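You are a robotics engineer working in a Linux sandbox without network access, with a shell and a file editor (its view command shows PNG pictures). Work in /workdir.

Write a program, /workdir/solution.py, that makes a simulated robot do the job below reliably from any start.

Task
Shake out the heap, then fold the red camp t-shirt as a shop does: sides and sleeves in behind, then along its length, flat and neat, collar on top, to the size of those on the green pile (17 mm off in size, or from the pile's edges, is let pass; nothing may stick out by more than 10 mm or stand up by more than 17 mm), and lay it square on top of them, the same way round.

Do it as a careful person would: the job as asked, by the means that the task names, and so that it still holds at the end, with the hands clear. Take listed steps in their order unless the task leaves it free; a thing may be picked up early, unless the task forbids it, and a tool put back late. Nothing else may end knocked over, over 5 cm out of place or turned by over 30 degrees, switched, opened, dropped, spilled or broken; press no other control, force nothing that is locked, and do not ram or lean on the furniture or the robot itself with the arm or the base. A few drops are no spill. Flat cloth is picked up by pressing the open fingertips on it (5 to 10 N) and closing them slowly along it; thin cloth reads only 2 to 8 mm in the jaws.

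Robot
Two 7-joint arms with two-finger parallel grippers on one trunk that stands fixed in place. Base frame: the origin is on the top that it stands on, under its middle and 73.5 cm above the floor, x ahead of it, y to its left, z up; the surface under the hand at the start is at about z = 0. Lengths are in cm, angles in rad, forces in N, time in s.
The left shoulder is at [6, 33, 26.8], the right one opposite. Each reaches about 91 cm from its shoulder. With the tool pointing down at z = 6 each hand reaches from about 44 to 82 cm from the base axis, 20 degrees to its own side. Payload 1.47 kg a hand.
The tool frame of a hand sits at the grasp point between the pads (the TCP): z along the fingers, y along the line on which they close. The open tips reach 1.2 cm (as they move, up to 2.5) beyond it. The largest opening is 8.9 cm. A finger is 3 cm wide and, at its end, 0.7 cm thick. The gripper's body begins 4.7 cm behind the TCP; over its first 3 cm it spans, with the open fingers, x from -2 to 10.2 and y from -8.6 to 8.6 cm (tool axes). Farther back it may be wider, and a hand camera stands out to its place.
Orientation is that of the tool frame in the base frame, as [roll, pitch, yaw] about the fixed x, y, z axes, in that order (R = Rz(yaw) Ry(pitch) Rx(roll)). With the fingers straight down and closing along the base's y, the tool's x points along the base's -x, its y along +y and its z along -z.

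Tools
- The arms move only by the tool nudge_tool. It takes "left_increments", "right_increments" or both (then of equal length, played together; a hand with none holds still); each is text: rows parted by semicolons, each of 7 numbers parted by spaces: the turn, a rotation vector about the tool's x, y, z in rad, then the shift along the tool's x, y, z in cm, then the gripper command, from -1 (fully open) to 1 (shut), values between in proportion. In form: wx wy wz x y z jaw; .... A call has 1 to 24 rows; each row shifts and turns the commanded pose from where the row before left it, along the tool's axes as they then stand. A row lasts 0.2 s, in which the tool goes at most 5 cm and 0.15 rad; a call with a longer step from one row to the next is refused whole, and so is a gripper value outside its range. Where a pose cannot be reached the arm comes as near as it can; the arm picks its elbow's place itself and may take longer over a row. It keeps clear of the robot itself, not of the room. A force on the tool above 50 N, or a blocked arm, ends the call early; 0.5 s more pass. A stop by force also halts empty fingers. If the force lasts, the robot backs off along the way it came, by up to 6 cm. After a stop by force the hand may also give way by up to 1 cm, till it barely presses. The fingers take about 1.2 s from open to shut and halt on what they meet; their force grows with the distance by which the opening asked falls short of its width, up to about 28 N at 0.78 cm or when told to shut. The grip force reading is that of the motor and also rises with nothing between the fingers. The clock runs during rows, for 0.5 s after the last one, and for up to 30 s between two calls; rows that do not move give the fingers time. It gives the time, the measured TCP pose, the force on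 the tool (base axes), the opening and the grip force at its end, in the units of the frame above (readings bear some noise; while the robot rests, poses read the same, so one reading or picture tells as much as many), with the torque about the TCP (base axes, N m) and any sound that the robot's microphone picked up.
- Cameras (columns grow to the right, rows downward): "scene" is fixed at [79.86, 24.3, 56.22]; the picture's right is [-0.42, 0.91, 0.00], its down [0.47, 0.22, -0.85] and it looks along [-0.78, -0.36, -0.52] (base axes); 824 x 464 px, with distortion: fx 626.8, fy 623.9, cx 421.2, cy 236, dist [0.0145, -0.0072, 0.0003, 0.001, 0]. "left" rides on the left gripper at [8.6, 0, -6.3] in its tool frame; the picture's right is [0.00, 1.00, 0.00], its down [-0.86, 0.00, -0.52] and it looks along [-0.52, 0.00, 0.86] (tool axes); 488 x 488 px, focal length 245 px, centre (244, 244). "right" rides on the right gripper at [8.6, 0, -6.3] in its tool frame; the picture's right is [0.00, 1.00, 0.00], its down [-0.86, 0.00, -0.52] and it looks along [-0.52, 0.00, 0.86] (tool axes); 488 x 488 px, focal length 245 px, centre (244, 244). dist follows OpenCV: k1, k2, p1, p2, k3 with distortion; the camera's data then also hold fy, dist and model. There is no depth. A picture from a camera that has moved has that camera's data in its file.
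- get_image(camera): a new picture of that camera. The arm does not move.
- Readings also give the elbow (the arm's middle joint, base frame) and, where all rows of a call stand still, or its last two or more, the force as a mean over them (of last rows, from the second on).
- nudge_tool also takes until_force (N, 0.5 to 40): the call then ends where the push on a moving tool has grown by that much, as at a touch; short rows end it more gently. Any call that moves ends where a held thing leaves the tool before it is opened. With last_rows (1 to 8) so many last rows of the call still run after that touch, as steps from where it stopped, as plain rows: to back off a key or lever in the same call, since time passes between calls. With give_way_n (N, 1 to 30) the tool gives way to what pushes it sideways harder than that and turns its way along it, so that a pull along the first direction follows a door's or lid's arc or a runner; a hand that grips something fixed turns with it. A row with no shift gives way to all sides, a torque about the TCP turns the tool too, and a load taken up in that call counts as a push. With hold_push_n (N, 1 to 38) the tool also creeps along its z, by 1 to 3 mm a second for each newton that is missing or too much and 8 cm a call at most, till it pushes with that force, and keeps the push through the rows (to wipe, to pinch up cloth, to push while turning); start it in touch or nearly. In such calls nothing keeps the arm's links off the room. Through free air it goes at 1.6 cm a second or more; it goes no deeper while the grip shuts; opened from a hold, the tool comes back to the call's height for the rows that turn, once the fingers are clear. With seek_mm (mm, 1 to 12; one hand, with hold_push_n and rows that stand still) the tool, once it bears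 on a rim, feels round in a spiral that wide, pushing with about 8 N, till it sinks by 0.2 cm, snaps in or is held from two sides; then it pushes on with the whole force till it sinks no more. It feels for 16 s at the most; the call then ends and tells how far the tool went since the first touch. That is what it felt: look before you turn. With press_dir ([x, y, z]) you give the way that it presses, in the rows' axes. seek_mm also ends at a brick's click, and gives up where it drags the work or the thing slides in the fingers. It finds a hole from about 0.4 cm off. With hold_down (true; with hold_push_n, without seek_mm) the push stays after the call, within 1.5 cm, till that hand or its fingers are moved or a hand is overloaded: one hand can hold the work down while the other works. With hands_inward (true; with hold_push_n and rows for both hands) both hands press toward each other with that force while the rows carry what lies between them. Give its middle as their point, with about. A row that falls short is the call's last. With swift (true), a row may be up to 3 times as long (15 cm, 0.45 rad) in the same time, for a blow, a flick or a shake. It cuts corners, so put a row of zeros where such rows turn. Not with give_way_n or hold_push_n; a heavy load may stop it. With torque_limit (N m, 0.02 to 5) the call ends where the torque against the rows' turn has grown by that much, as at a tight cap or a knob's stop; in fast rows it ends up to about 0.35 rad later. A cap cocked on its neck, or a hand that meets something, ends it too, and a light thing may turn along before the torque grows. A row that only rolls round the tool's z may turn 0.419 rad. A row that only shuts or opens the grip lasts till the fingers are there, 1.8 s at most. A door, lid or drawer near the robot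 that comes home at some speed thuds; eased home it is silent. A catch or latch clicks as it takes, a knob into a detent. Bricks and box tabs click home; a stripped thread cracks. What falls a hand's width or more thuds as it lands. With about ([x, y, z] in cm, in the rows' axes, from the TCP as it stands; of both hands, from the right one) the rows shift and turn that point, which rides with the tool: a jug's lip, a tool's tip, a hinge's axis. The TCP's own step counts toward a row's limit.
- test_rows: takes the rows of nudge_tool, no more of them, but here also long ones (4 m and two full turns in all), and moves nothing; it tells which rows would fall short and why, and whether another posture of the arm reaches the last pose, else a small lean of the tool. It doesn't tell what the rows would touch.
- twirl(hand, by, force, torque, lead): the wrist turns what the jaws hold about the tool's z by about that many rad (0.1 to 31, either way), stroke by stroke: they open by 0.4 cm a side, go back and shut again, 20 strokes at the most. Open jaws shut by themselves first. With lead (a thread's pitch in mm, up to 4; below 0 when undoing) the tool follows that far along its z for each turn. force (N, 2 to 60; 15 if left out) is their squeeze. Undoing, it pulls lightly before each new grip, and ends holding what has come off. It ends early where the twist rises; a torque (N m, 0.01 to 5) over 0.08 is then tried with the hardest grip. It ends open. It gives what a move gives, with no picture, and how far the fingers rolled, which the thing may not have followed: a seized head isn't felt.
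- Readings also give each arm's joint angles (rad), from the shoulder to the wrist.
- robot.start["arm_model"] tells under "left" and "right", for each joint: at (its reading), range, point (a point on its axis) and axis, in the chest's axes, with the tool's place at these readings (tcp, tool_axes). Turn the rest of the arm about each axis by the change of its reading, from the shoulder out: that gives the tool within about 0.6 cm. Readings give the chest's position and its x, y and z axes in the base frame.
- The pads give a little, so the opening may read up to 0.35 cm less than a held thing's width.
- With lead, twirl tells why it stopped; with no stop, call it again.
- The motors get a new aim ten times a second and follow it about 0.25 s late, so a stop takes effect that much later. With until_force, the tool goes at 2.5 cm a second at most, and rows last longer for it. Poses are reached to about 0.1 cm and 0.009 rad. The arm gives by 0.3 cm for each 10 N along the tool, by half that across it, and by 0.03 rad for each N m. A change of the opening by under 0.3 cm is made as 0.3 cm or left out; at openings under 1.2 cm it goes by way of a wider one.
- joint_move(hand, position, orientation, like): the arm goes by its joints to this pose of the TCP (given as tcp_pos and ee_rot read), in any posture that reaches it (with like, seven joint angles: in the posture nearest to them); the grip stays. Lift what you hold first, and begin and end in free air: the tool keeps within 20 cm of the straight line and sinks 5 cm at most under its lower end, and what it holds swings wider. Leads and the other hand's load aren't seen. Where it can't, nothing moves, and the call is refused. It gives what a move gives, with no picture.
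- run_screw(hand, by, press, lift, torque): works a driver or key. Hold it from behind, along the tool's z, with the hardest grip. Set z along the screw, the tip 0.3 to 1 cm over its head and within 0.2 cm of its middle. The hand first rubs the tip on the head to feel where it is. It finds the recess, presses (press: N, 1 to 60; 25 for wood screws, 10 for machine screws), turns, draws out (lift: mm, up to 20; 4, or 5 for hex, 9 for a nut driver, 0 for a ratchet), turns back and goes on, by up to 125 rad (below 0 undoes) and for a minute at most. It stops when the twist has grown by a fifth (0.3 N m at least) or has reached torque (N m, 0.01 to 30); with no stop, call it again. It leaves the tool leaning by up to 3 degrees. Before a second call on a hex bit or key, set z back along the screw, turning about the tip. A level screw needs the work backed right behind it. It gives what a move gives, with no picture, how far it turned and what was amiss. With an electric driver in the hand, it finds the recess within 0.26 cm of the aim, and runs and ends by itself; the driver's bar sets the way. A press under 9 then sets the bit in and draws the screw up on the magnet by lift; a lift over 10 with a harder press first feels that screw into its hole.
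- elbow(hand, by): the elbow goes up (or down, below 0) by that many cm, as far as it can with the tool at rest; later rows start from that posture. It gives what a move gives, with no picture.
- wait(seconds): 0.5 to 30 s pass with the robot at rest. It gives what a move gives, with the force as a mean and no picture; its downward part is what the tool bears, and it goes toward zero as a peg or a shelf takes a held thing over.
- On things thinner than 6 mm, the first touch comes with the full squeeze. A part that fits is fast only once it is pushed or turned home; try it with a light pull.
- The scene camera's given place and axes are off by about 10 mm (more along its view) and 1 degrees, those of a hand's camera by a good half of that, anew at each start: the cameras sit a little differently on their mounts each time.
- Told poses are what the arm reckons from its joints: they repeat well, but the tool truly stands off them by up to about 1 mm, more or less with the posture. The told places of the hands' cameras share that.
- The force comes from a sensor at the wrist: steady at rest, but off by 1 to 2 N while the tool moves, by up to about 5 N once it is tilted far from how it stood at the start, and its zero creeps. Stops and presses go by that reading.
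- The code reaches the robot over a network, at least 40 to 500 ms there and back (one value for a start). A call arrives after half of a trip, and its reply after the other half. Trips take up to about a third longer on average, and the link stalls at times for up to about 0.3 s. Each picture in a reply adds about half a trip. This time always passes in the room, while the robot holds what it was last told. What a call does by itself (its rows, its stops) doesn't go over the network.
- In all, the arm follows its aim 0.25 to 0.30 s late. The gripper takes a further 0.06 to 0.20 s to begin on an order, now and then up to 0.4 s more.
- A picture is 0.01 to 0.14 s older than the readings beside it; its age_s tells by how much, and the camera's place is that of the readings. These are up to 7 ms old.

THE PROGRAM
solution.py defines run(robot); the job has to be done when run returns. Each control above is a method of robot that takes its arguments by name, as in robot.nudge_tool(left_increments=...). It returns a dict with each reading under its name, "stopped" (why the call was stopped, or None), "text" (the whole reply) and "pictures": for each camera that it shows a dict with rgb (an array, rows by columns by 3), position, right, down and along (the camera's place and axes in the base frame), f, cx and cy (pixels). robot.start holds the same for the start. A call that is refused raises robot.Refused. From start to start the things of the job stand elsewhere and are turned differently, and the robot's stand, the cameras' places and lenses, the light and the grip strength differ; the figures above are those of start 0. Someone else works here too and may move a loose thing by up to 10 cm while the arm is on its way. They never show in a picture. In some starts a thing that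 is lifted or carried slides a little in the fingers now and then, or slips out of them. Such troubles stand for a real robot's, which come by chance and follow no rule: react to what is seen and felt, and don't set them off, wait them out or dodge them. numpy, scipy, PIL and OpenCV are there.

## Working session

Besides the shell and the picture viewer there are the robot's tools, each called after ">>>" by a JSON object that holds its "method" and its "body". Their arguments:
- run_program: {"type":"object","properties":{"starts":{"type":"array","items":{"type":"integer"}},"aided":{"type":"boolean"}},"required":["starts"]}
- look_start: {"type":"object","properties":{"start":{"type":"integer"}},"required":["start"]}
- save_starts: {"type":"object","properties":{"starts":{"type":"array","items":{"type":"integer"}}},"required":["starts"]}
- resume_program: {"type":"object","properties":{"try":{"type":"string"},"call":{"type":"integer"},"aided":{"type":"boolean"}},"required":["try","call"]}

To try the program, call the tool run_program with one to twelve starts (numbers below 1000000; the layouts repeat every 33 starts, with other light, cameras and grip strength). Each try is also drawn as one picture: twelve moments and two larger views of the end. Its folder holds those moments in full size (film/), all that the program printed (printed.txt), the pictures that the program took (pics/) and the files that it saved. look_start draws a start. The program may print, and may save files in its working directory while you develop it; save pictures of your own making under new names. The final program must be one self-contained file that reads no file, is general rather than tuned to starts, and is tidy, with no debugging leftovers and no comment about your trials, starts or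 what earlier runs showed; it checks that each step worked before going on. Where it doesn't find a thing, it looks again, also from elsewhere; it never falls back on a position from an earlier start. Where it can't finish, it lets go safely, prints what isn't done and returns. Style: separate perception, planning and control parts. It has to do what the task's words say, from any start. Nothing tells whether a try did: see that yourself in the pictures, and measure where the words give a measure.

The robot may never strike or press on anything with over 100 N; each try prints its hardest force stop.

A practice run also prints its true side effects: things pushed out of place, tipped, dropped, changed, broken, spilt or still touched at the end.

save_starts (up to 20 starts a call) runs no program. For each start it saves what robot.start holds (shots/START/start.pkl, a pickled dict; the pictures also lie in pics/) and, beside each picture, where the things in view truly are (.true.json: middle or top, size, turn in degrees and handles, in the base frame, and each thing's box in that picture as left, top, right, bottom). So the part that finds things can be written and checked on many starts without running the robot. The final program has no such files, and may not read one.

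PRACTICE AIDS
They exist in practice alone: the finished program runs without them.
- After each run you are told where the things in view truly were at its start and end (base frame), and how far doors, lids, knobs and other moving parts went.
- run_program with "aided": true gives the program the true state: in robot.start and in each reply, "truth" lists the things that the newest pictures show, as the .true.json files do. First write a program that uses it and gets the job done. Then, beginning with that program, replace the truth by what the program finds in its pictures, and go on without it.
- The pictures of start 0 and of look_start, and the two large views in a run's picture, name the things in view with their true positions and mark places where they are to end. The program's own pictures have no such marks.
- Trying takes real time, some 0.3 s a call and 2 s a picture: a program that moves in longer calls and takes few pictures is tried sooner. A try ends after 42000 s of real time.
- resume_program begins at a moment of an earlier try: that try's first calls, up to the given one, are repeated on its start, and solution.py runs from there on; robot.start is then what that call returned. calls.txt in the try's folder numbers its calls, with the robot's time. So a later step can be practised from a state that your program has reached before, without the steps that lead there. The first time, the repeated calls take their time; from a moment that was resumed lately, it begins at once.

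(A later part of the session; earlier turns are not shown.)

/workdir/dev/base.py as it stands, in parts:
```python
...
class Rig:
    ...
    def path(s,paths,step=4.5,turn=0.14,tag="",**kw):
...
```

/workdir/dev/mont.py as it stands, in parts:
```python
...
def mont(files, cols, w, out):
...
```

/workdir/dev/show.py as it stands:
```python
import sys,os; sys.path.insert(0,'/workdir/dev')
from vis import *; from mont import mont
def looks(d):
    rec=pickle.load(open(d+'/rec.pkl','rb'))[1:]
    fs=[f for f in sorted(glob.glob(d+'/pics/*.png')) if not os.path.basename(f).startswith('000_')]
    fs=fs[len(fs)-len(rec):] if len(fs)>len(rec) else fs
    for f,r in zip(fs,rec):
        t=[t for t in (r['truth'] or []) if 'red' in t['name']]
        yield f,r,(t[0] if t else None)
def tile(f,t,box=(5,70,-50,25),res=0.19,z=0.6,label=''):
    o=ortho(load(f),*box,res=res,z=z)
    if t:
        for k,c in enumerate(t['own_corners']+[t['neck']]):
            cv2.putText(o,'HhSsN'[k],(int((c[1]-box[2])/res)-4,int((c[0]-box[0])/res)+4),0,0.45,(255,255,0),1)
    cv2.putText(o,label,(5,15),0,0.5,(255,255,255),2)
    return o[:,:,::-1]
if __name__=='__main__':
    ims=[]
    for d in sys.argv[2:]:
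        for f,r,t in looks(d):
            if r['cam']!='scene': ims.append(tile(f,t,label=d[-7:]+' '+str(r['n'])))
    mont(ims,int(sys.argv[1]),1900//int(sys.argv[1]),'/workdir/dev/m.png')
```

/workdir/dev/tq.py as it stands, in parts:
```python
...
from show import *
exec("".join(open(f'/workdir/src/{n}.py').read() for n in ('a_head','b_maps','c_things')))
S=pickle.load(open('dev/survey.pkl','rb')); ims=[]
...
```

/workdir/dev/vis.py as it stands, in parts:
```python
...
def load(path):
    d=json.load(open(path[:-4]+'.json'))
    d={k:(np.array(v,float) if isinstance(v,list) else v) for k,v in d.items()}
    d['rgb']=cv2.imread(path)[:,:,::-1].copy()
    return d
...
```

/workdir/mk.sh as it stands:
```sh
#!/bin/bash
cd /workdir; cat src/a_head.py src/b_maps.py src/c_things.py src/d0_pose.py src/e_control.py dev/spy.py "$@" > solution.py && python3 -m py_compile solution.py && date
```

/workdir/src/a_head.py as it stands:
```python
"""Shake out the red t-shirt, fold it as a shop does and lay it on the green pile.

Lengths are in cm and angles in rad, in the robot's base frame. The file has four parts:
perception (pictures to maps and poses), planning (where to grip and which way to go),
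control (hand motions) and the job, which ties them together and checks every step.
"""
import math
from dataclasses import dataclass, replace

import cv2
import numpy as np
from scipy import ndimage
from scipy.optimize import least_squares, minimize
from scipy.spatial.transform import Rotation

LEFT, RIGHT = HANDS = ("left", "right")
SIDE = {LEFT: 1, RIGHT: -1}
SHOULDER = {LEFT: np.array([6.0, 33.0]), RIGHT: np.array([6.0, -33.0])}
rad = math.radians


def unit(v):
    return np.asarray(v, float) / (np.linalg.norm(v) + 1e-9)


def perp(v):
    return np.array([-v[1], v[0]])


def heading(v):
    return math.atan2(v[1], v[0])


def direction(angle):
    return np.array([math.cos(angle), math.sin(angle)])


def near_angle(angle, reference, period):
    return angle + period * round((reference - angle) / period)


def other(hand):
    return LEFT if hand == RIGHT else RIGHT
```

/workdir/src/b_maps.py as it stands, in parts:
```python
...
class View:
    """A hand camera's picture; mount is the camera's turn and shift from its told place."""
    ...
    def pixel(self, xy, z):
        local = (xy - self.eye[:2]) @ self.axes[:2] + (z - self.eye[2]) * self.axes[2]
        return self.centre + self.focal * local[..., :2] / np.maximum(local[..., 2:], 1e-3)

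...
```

```bash
cd /workdir; tail -3 runs/013_start8/log.txt | cut -c1-420; grep -h mounts runs/01[34]*/log.txt; sed -n '16,200p' runs/014_start6/log.txt | grep -v "rise\|look/\|/look" | cut -c1-210 | grep "look\|pinch\|sleeve\|turn_over t"; cat > dev/sh.py <<'E'
import sys; sys.path.insert(0,'/workdir/dev')
from show import *
exec("".join(open(f'/workdir/src/{n}.py').read() for n in ('a_head','b_maps','c_things')))
def views(d,skip=('survey',)):
    rec=pickle.load(open(d+'/rec.pkl','rb')); M=rec[0].get('notes',{}).get('mounts') or {h:np.zeros(6) for h in HANDS}
    for f,r,t in looks(d):
        if r['cam']!='scene' and not any(s in r['tag'] for s in skip): yield View(r['cam'],load(f),M[r['cam']]),r,t
def top(v,t,label,c=None,half=(27,30),res=0.1,z=0.6):
    c=v.eye[:2] if c is None else c
    X,Y=np.meshgrid(np.arange(-half[0],half[0],res)+c[0],np.arange(-half[1],half[1],res)+c[1],indexing='ij')
    im=cv2.remap(v.rgb,v.pixel(np.stack([X,Y],-1),z).astype(np.float32),None,cv2.INTER_CUBIC)[:,:,::-1].copy()
    if t:
        for k,q in enumerate(t['own_corners']+[t['neck']]):
            cv2.putText(im,'HhSsN'[k],(int((q[1]-Y[0,0])/res)-4,int((q[0]-X[0,0])/res)+4),0,0.5,(0,255,255),1)
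        label+=f" z{t['top_z']}"
    cv2.putText(im,label,(5,22),0,0.7,(255,255,255),2); return im
if __name__=='__main__':
    cols=int(sys.argv[1]); ims=[top(v,t,d.split('/')[-1].replace('start','')+' '+str(r['n'])) for d in sys.argv[2:] for v,r,t in views(d)]
    mont(ims,cols,min(600,1900//cols),'/workdir/dev/m.png')
E
python3 dev/sh.py 3 runs/013_start8 runs/014_start6
```

```text
[37] pinch t=197.9 real=269 | l [29.9,40.0,32.5] F[-0.5,-0.3,-0.1] g4.04 e51 | r [46.9,-26.7,3.1] F[0.0,0.1,-0.3] g3.04 e53 
[38] pinch t=200.7 real=287 | l [29.9,40.0,32.5] F[-0.4,-0.1,-0.3] g4.04 e51 | r [47.3,-25.4,2.7] F[-0.3,-1.4,5.0] g0.2 e52 
[39] turn_over t=204.7 real=312 | l [29.9,40.0,32.5] F[-0.4,-0.3,-0.2] g4.04 e51 | r [43.9,-0.5,9.1] F[0.5,-0.4,0.0] g0.2 e34  right hand out of reach, approached as far as the arm can: row 16 (row 16: joint 1 at its end (1 is at the shoulder); short by 3.3 cm and 0.105 rad)
mounts {'left': [-0.0, -0.0044, 0.0016, 0.2877, 0.2195, -0.5161], 'right': [-0.0017, -0.0061, 0.0, 0.4196, 0.4761, -0.4492]}
mounts {'left': [-0.009, 0.0021, -0.0098, 0.0594, 0.1192, -0.0287], 'right': [0.0129, -0.0081, 0.0097, -0.2566, 0.3097, -0.6714]}
[15] pinch t=136.7 real=27 | l [44.0,16.9,21.7] F[0.2,0.2,0.2] g3.35 e52 | r [43.0,-17.7,28.1] F[-0.1,0.1,-0.2] g3.41 e56 
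[16] pinch t=139.9 real=31 | l [52.1,3.8,3.1] F[0.2,0.1,0.3] g3.35 e46 | r [49.8,-23.3,3.1] F[0.1,-0.2,0.1] g3.12 e53 
[17] pinch t=142.5 real=50 | l [50.9,3.8,2.7] F[2.0,-0.2,6.0] g0.44 e46 | r [48.6,-23.1,2.7] F[1.5,-0.6,4.8] g0.23 e54 
sleeve [22.46966029 -9.69706513] [ 21.61584708 -11.49706513]
sleeve [-20.79341833 -11.24174257] [-20.02803445 -13.04174257]
[25] pinch t=165.8 real=144 | l [43.3,19.0,3.2] F[0.3,0.0,0.1] g3.12 e55 | r [45.9,-22.6,3.0] F[0.0,-0.2,0.1] g3.08 e52 
[26] pinch t=168.3 real=163 | l [43.6,17.6,2.7] F[0.1,1.9,6.3] g0.36 e54 | r [45.9,-21.2,2.6] F[0.7,-1.1,5.1] g0.2 e52 
[32] pinch t=179.9 real=195 | l [30.1,40.0,32.5] F[0.3,0.1,0.1] g3.83 e51 | r [18.7,-20.4,3.0] F[0.3,-0.5,-0.1] g3.24 e53 
[33] pinch t=182.5 real=209 | l [30.1,40.0,32.5] F[0.3,-0.1,0.2] g3.83 e51 | r [18.5,-19.0,2.8] F[0.9,-2.2,6.2] g0.33 e54 
[34] turn_over t=184.3 real=220 | l [30.1,39.9,32.5] F[0.4,0.2,0.2] g3.83 e51 | r [16.9,-11.3,3.4] F[1.1,-0.6,-0.1] g0.29 e56 
[37] pinch t=192.0 real=239 | l [30.0,40.0,32.5] F[0.3,0.2,0.1] g3.83 e51 | r [47.4,-25.8,2.9] F[0.2,-0.3,0.0] g3.31 e53 
[38] pinch t=194.6 real=255 | l [30.0,40.0,32.5] F[0.3,0.2,0.1] g3.83 e51 | r [47.8,-24.5,2.6] F[0.0,-1.7,5.4] g0.2 e52 
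[39] turn_over t=199.0 real=287 | l [30.0,40.0,32.5] F[0.3,0.3,0.1] g3.83 e51 | r [42.7,3.9,3.5] F[0.7,-0.5,-0.5] g0.2 e41 
[44] pinch t=209.3 real=307 | l [16.2,9.9,2.9] F[0.4,0.2,0.2] g3.24 e56 | r [30.1,-40.0,32.5] F[0.3,-0.1,-0.1] g4.0 e34 
[45] pinch t=211.9 real=323 | l [16.5,8.5,2.7] F[0.0,2.0,7.7] g0.33 e56 | r [30.1,-40.0,32.5] F[0.3,-0.3,0.0] g4.0 e34 
[46] turn_over t=213.9 real=336 | l [18.4,-2.4,3.4] F[0.1,-0.1,1.1] g0.23 e49 | r [30.1,-40.0,32.5] F[0.2,-0.2,-0.1] g4.0 e34 
[49] pinch t=220.7 real=353 | l [42.5,20.1,3.1] F[0.6,0.2,0.0] g3.16 e55 | r [30.0,-40.0,32.5] F[0.0,0.0,0.0] g4.0 e34 
[50] pinch t=223.3 real=371 | l [43.3,19.0,2.7] F[-0.4,1.5,5.6] g0.29 e55 | r [30.0,-40.0,32.5] F[0.0,-0.2,0.0] g4.0 e34 
[51] turn_over t=226.7 real=393 | l [47.3,-3.4,3.6] F[0.2,0.0,0.5] g0.23 e38 | r [30.0,-40.0,32.5] F[-0.1,-0.2,0.0] g4.0 e34 
[56] pinch t=239.1 real=418 | l [14.1,0.3,3.6] F[0.4,0.3,0.2] g3.52 e25 | r [14.0,-14.9,3.5] F[0.0,-0.1,-0.1] g3.35 e54 
[57] pinch t=241.7 real=437 | l [15.7,-0.1,2.8] F[-1.0,1.2,5.6] g0.16 e25 | r [15.3,-14.0,2.7] F[-2.0,-1.0,7.5] g0.29 e55 
[58] turn_over t=248.6 real=520 | l [51.2,6.0,5.1] F[0.8,0.4,0.0] g0.16 e45 | r [56.4,-7.0,4.9] F[-0.1,-1.2,-0.1] g0.29 e40 
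[61] look t=255.9 real=535 | l [30.1,40.0,32.4] F[0.6,0.1,0.3] g3.8 e51 | r [37.2,-6.0,34.0] F[0.1,0.5,-0.1] g3.83 e54 
[62] look right look [[[53.9, -4.6, 1.5], [49.2, 4.6, 2.0], [47.6, -2.1, 1.6], [40.8, 2.6, 1.4]], [56.1, -2.2, 0.3], 0.3, 5.0]
```

View /workdir/dev/m.png

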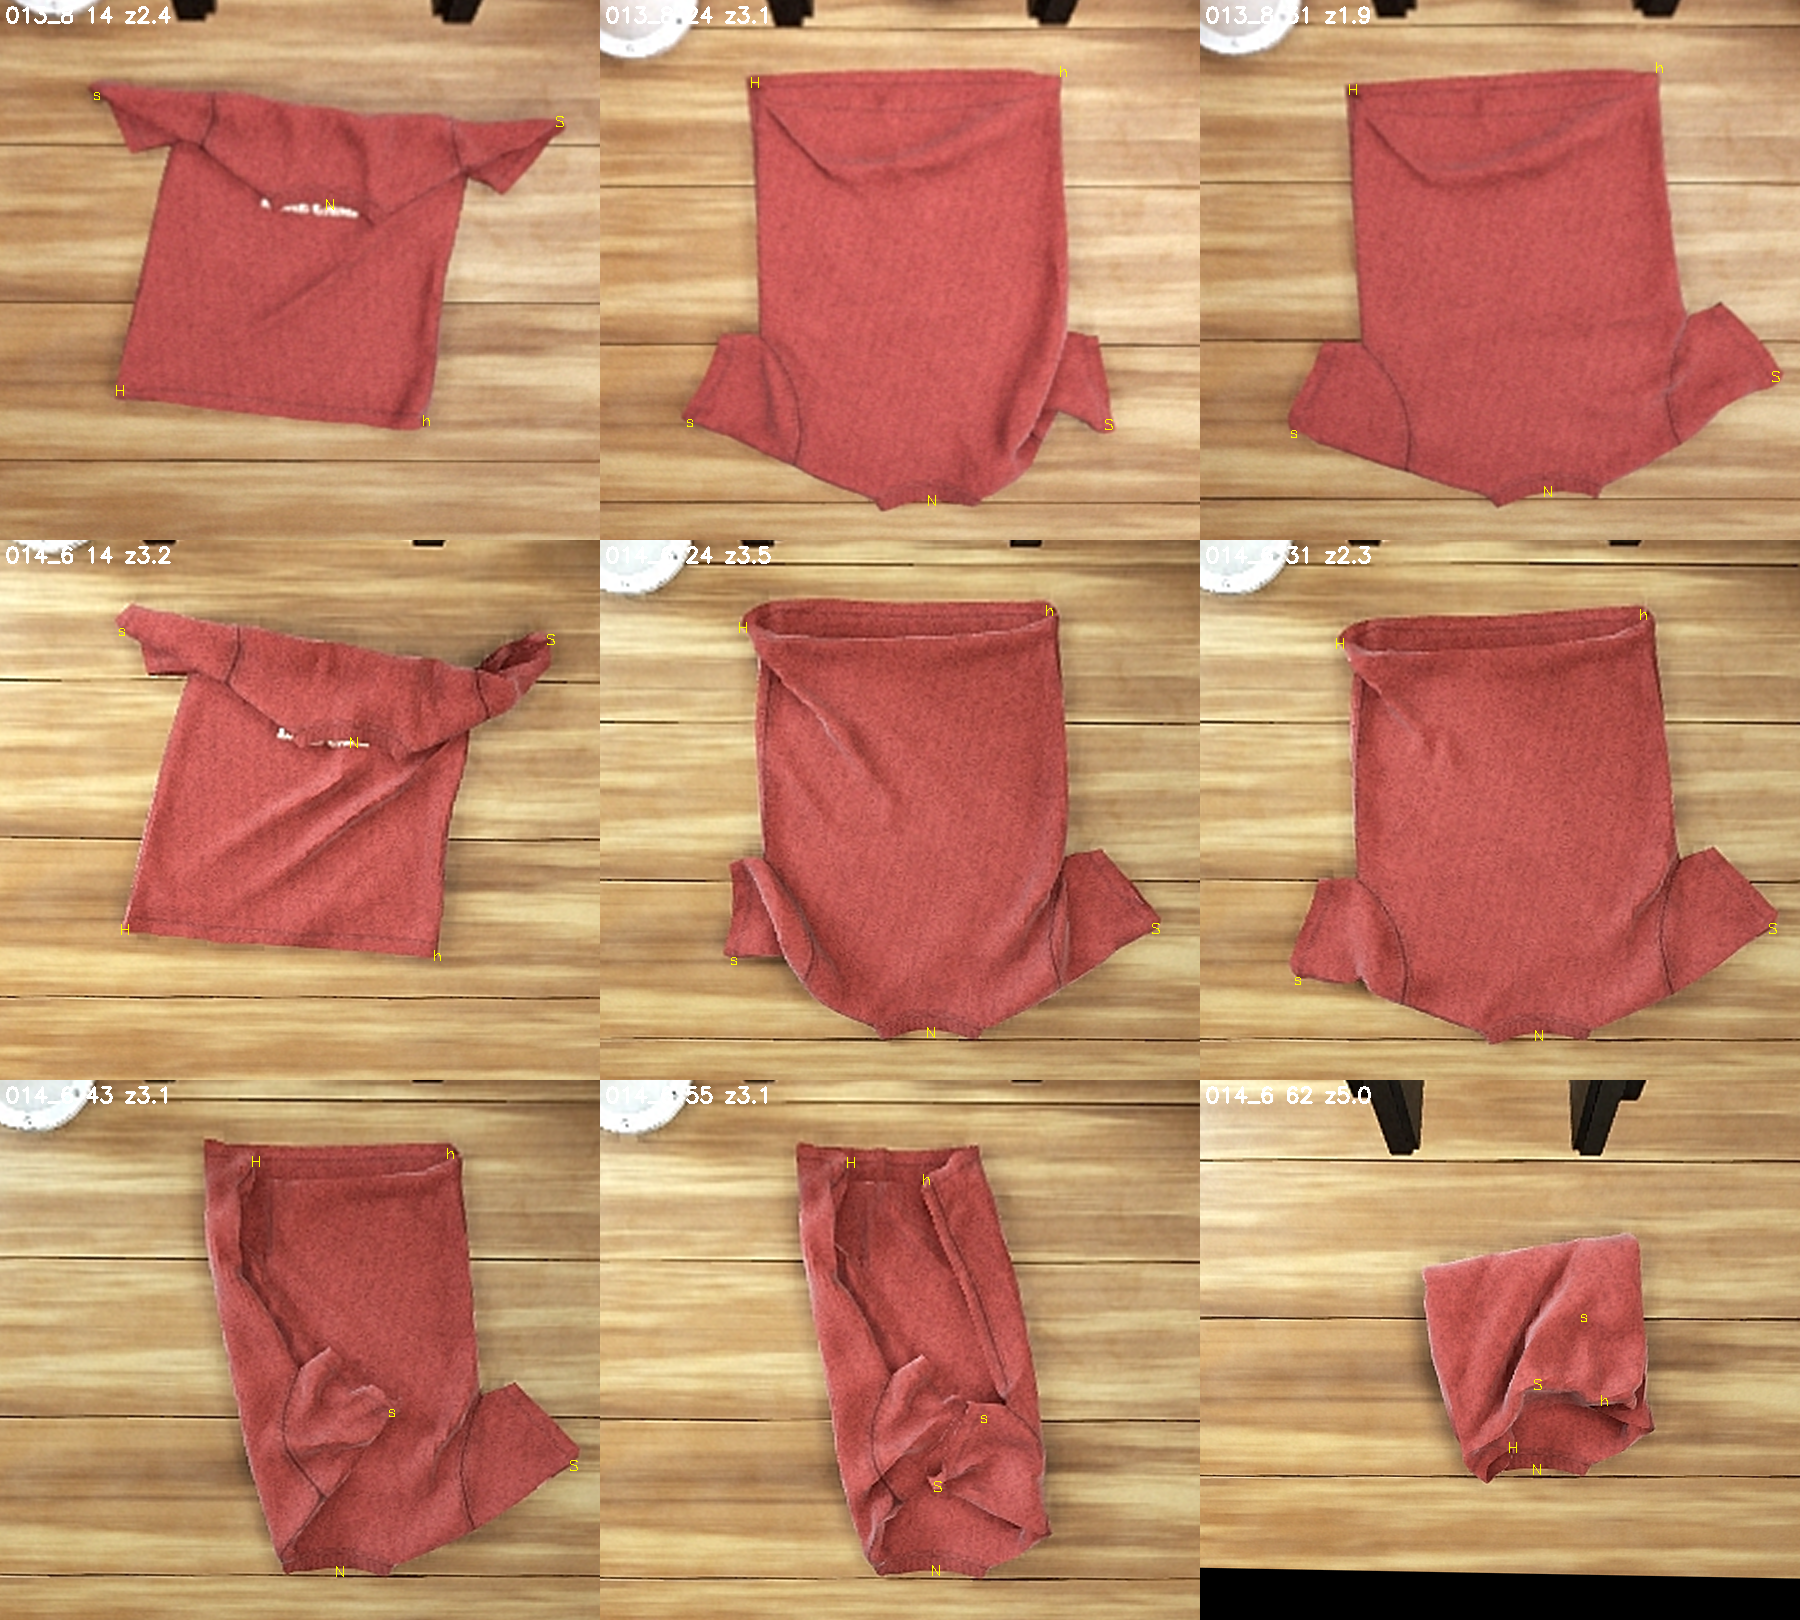

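```bash
cd /workdir && ls && ls dev src runs | head -150 && cat mk.sh && wc -l src/* dev/*.py
```

```text
__pycache__
dev
mk.sh
pics
runs
shots
solution.py
src
start0
dev:
base.py
e1.py
e2.py
e3.py
e4.py
e5.py
f1.py
f2.py
fl.py
g1.py
gl.py
lib.py
m.png
m2.png
mont.py
perc.py
r1.py
s1.py
sh.py
show.py
spy.py
survey.pkl
t1.py
t2.py
tab.py
tp.py
tq.py
vis.py

runs:
002_start1
004_start1
005_start1
006_start1
006_start17
006_start19
006_start6
007_start1
007_start10
007_start11
007_start16
007_start17
007_start19
007_start22
007_start23
007_start29
007_start6
007_start8
007_start9
008_start1
008_start11
008_start17
008_start19
008_start23
008_start6
008_start8
008_start9
009_start8
010_start8
011_start0
011_start12
011_start14
011_start15
011_start18
011_start2
011_start20
011_start25
011_start3
011_start30
011_start31
011_start4
012_start29
013_start8
014_start6

src:
a_head.py
b_maps.py
c_things.py
d0_pose.py
e_control.py
#!/bin/bash
cd /workdir; cat src/a_head.py src/b_maps.py src/c_things.py src/d0_pose.py src/e_control.py dev/spy.py "$@" > solution.py && python3 -m py_compile solution.py && date
   45 src/a_head.py
  207 src/b_maps.py
   65 src/c_things.py
   66 src/d0_pose.py
   84 src/e_control.py
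   60 dev/base.py
   15 dev/e1.py
   36 dev/e2.py
   22 dev/e3.py
   23 dev/e4.py
   78 dev/e5.py
   68 dev/f1.py
   20 dev/f2.py
   43 dev/fl.py
   33 dev/g1.py
   67 dev/gl.py
  106 dev/lib.py
   14 dev/mont.py
   36 dev/perc.py
   17 dev/r1.py
    5 dev/s1.py
   19 dev/sh.py
   22 dev/show.py
   32 dev/spy.py
   13 dev/t1.py
   15 dev/t2.py
   11 dev/tab.py
   18 dev/tp.py
   16 dev/tq.py
   26 dev/vis.py
 1282 total
```

```bash
cd /workdir && cat src/a_head.py src/b_maps.py src/c_things.py
```

```text
"""Shake out the red t-shirt, fold it as a shop does and lay it on the green pile.

Lengths are in cm and angles in rad, in the robot's base frame. The file has four parts:
perception (pictures to maps and poses), planning (where to grip and which way to go),
control (hand motions) and the job, which ties them together and checks every step.
"""
import math
from dataclasses import dataclass, replace

import cv2
import numpy as np
from scipy import ndimage
from scipy.optimize import least_squares, minimize
from scipy.spatial.transform import Rotation

LEFT, RIGHT = HANDS = ("left", "right")
SIDE = {LEFT: 1, RIGHT: -1}
SHOULDER = {LEFT: np.array([6.0, 33.0]), RIGHT: np.array([6.0, -33.0])}
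rad = math.radians


def unit(v):
    return np.asarray(v, float) / (np.linalg.norm(v) + 1e-9)


def perp(v):
    return np.array([-v[1], v[0]])


def heading(v):
    return math.atan2(v[1], v[0])


def direction(angle):
    return np.array([math.cos(angle), math.sin(angle)])


def near_angle(angle, reference, period):
    return angle + period * round((reference - angle) / period)


def other(hand):
    return LEFT if hand == RIGHT else RIGHT


# ---------------------------------------------------------------- perception: maps

CELL = 0.2
ORIGIN = np.array([-6.0, -76.0])
MAP_SHAPE = (450, 760)
GRID = ORIGIN + CELL * np.moveaxis(np.indices(MAP_SHAPE), 0, -1)
CLEAR_ROWS = 282  # below this row a hand camera sees its own fingers
RED, GREEN, PALE = 0.5, -0.18, 0.33  # limits of View.tint and View.pallor


def to_cell(xy):
    """Column and row of a place on the map."""
    return ((np.asarray(xy) - ORIGIN) / CELL)[..., ::-1]


def to_place(cell):
    return np.asarray(cell, float)[..., ::-1] * CELL + ORIGIN


def sample(image, xy, outside=0.0):
    cell = to_cell(xy)
    return ndimage.map_coordinates(image, [cell[..., 1], cell[..., 0]], output=float, order=1, cval=outside)


def blur(image, cm):
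    return cv2.GaussianBlur(image.astype(np.float32), (0, 0), cm / CELL)


def disc(cm):
    size = 2 * round(cm / CELL) + 1
    return cv2.getStructuringElement(cv2.MORPH_ELLIPSE, (size, size))


def grow(mask, cm):
    return cv2.dilate(mask.astype(np.uint8), disc(cm)) > 0


def shrink(mask, cm):
    return cv2.erode(mask.astype(np.uint8), disc(cm)) > 0


def largest_patch(mask):
    count, labels, stats, _ = cv2.connectedComponentsWithStats(mask.astype(np.uint8))
    return labels == 1 + np.argmax(stats[1:, cv2.CC_STAT_AREA]) if count > 1 else mask


def hull(mask):
    filled = np.zeros(mask.shape, np.uint8)
    if mask.any():
        cv2.fillConvexPoly(filled, cv2.convexHull(cv2.findNonZero(mask.astype(np.uint8))), 1)
    return filled > 0


def area(mask):
    return float(np.count_nonzero(mask)) * CELL ** 2


def outline(mask):
    contours, _ = cv2.findContours(mask.astype(np.uint8), cv2.RETR_EXTERNAL, cv2.CHAIN_APPROX_NONE)
    return to_place(max(contours, key=len)[:, 0])


class View:
    """A hand camera's picture; mount is the camera's turn and shift from its told place."""

    def __init__(self, hand, picture, mount):
        self.hand, self.picture, self.rgb = hand, picture, np.asarray(picture["rgb"])
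        told = np.array([picture["right"], picture["down"], picture["along"]], float).T
        self.axes = told @ Rotation.from_rotvec(mount[:3]).as_matrix()
        self.eye = np.array(picture["position"], float) + told @ mount[3:]
        self.centre = np.array([picture["cx"], picture["cy"]]) - 0.5
        self.focal = picture["f"]

    def pixel(self, xy, z):
        local = (xy - self.eye[:2]) @ self.axes[:2] + (z - self.eye[2]) * self.axes[2]
        return self.centre + self.focal * local[..., :2] / np.maximum(local[..., 2:], 1e-3)

    def place(self, pixel, z):
        ray = (pixel - self.centre) / self.focal @ self.axes[:, :2].T + self.axes[:, 2]
        return self.eye[:2] + ray[..., :2] * (z - self.eye[2]) / ray[..., 2:]

    def from_above(self, image, z):
        """The image as a map of the plane at height z, and where that plane is in sight."""
        pixel = self.pixel(GRID, z).astype(np.float32)
        seen = (pixel > 1).all(-1) & (pixel < [image.shape[1] - 2, CLEAR_ROWS]).all(-1)
        pixel = np.clip(pixel, -5, 5000)
        return cv2.remap(image, pixel, None, cv2.INTER_LINEAR, borderMode=cv2.BORDER_REPLICATE), seen

    def log_colour(self):
        return np.log(cv2.GaussianBlur(self.rgb.astype(np.float32), (0, 0), 0.6) + 6)

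    def tint(self):
        """Positive on red and negative on green; wood, greys and shadows lie near zero."""
        colour = self.log_colour()
        tint = colour[..., 0] + colour[..., 2] - 2 * colour[..., 1]
        return tint - np.median(tint[:CLEAR_ROWS])

    def pallor(self):
        """Positive on white print, near or below zero on wood and on red cloth."""
        colour = self.log_colour()
        pallor = colour[..., 2] - colour[..., 0]
        return pallor - np.median(pallor[:CLEAR_ROWS])

    def grain(self):
        """The fine texture of the table's plane with even contrast, and where it is seen."""
        grey, seen = self.from_above(self.log_colour()[..., :2].mean(-1), 0.0)
        tint, _ = self.from_above(self.tint(), 0.0)
        fine = blur(grey, 0.2) - blur(grey, 1.0)
        cloth = grow(shrink((tint > RED) | (tint < GREEN), 1.0), 2.0)
        return fine / np.sqrt(blur(fine ** 2, 2.0) + 2e-5), seen & ~cloth


def grain_matches(first, second, reach):
    """Places at which two grain maps show the same wood: both places and a weight matrix."""
    (a, seen_a), (b, seen_b) = first, second
    half, search = 20, round(reach / CELL)
    room = half + search
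    usable = ndimage.minimum_filter(seen_a & seen_b, 2 * half + 1)
    usable[:room] = usable[-room:] = usable[:, :room] = usable[:, -room:] = False
    for row, col in np.argwhere(usable[::half, ::half]) * half:
        score = cv2.matchTemplate(b[row - room:row + room + 1, col - room:col + room + 1],
                                  a[row - half:row + half + 1, col - half:col + half + 1], cv2.TM_CCOEFF_NORMED)
        i, j = np.unravel_index(np.argmax(score), score.shape)
        if score[i, j] < 0.7 or not (0 < i < 2 * search and 0 < j < 2 * search):
            continue
        s = score[i - 1:i + 2, j - 1:j + 2]
        mixed = (s[0, 2] + s[2, 0] - s[0, 0] - s[2, 2]) / 4
        sharpness = np.array([[2 * s[1, 1] - s[0, 1] - s[2, 1], mixed], [mixed, 2 * s[1, 1] - s[1, 0] - s[1, 2]]])
        values, vectors = np.linalg.eigh(sharpness)
        if values[0] > 1e-3:
            peak = np.linalg.solve(sharpness, [(s[2, 1] - s[0, 1]) / 2, (s[1, 2] - s[1, 0]) / 2])
            place = GRID[row, col]
            yield place, place + CELL * (np.array([i, j]) - search + np.clip(peak, -1, 1)), \
                vectors * np.sqrt(np.minimum(values / 0.1, 1)) @ vectors.T


def calibrate(pictures):
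    """The mounts of both hand cameras that make the table's grain agree in all (hand, picture)."""
    spread = np.tile([0.012] * 3 + [0.6] * 3, 2)
    guess = np.zeros(12)

    def mounts_of(x):
        return dict(zip(HANDS, (x * spread).reshape(2, 6)))

    def views_of(x):
        return [View(hand, picture, mounts_of(x)[hand]) for hand, picture in pictures]

    for reach in (3.0, 1.0):
        views = views_of(guess)
        grains = [view.grain() for view in views]
        links = []
        for i in range(len(views)):
            for j in range(i):
                found = list(grain_matches(grains[i], grains[j], reach))
                if found:
                    a, b, weight = (np.array(column) for column in zip(*found))
                    links.append((i, j, views[i].pixel(a, 0.0), views[j].pixel(b, 0.0), weight))

        def misfit(x):
            now = views_of(x)
            gaps = [np.einsum("nij,nj->ni", weight, now[i].place(a, 0.0) - now[j].place(b, 0.0)).ravel()
                    for i, j, a, b, weight in links]
            return np.concatenate(gaps + [0.1 * x])

        for tolerance in (0.1 * reach, 0.04):
            guess = least_squares(misfit, guess, loss="cauchy", f_scale=tolerance).x
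    return mounts_of(guess)


def find_table(views):
    """Mask of the table top: the rectangle within which views from different places agree."""
    grains = [view.grain() for view in views]
    total, count = np.zeros(MAP_SHAPE), np.zeros(MAP_SHAPE)
    for i, (a, seen_a) in enumerate(grains):
        for b, seen_b in grains[:i]:
            both = seen_a & seen_b
            total += both * blur(a * b, 1.0) / np.sqrt(blur(a * a, 1.0) * blur(b * b, 1.0) + 1e-3)
            count += both
    agreement = total / np.maximum(count, 1)
    vote = np.where(count > 0, np.clip(agreement - 0.42, -0.3, 0.3), -0.01)
    for view in views:
        tint, seen = view.from_above(view.tint(), 3.0)
        for cloth in (tint > RED, tint < GREEN):
            vote[grow(largest_patch(shrink(cloth & seen, 1.0)), 4.0) & (vote < 0)] = 0.0
    mean = sum(grain * seen for grain, seen in grains) / np.maximum(sum(seen for _, seen in grains), 1)
    slope_x, slope_y = np.gradient(mean)
    turn = np.angle((((slope_x + 1j * slope_y) ** 2)[agreement > 0.6]).sum()) / 2
    axes = np.array([direction(turn), perp(direction(turn))])
    steps = np.arange(-100, 100, 0.5)
    votes = sample(vote, np.stack(np.meshgrid(steps, steps, indexing="ij"), -1) @ axes)
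    spans = [slice(0, len(steps)), slice(0, len(steps))]
    spans[1] = best_span(np.maximum(votes, -0.02).sum(0))
    for _ in range(3):
        spans[0] = best_span(votes[:, spans[1]].sum(1))
        spans[1] = best_span(votes[spans[0]].sum(0))
    along = GRID @ axes.T
    low, high = np.array([[steps[s.start], steps[s.stop - 1]] for s in spans]).T
    return ((along > low + 0.7) & (along < high - 0.7)).all(-1)


def best_span(values):
    """The slice of values with the greatest sum."""
    sums = np.concatenate([[0], np.cumsum(values)])
    stop = int(np.argmax(sums - np.minimum.accumulate(sums)))
    return slice(int(np.argmin(sums[:stop + 1])), max(stop, 1))


# ---------------------------------------------------------------- perception: pile and shirt

PILE_TOP = 5.0


@dataclass
class Box:
    """A rectangle on the map; up is the way from the fold or hem to the collar."""
    centre: np.ndarray
    up: np.ndarray
    width: float
    length: float

    def at(self, across, along):
        return self.centre + across * perp(self.up) + along * self.up

    def local(self, xy):
        return (xy - self.centre) @ np.array([perp(self.up), self.up]).T

    def mask(self, margin=0.0):
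        return (np.abs(self.local(GRID)) < np.array([self.width, self.length]) / 2 + margin).all(-1)


def fit_box(mask, up, play):
    """The tightest box round a mask whose up is within play of the given one."""
    points = GRID[mask][::3]

    def box_for(turn, trim):
        axes = np.array([perp(direction(turn)), direction(turn)])
        low, high = np.percentile(points @ axes.T, [trim, 100 - trim], axis=0)
        return Box((low + high) / 2 @ axes, axes[1], *(high - low) * 100 / (100 - 2 * trim))

    turns = heading(up) + np.arange(-play, play + 1e-6, rad(0.5))
    boxes = [box_for(turn, 2.0) for turn in turns]
    return box_for(turns[np.argmin(ndimage.gaussian_filter1d([b.width * b.length for b in boxes], 3))], 0.4)


def cloth_mask(view, z, colour, within):
    """The largest patch of red or green cloth with its print, the print alone, and what is seen."""
    tint, seen = view.from_above(view.tint(), z)
    pallor, _ = view.from_above(view.pallor(), z)
    dyed = (tint > RED if colour == "red" else tint < GREEN) & seen & within
    dyed = largest_patch(grow(shrink(dyed, 0.4), 1.0)) & dyed
    pale = (pallor > PALE) & seen & ~dyed
    whole = ndimage.binary_fill_holes(dyed | (grow(pale, 0.4) & hull(dyed)))
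    whole = largest_patch(shrink(grow(whole, 0.4), 0.4))
    return whole, pale & shrink(whole, 0.6), seen


def find_pile(view, table):
    """The box of the pile's top shirt, or None. The print lies toward the fold, away from the collar."""
    whole, printed, seen = cloth_mask(view, PILE_TOP - 0.6, "green", grow(table, 3.0))
    if not 280 < area(whole) < 520 or area(printed) < 25 or (grow(whole, 0.6) & ~seen).any():
        return None
    return fit_box(whole, GRID[whole].mean(0) - GRID[printed].mean(0), rad(30))


# The shirt's outline when it lies flat: across from its middle, and along from the hem.
HALF_WIDTH, LENGTH = 15.6, 42.0
HALF_OUTLINE = np.array([[HALF_WIDTH, 0.0], [HALF_WIDTH, 26.0], [19.2, 24.4], [24.8, 32.0], [13.4, 38.1],
                         [5.3, 41.1], [4.5, LENGTH], [1.8, 41.1]])
OUTLINE = np.vstack([HALF_OUTLINE, HALF_OUTLINE[::-1] * [-1, 1]])
HEM_CORNER, SLEEVE_TIP = HALF_OUTLINE[0], HALF_OUTLINE[3]
```

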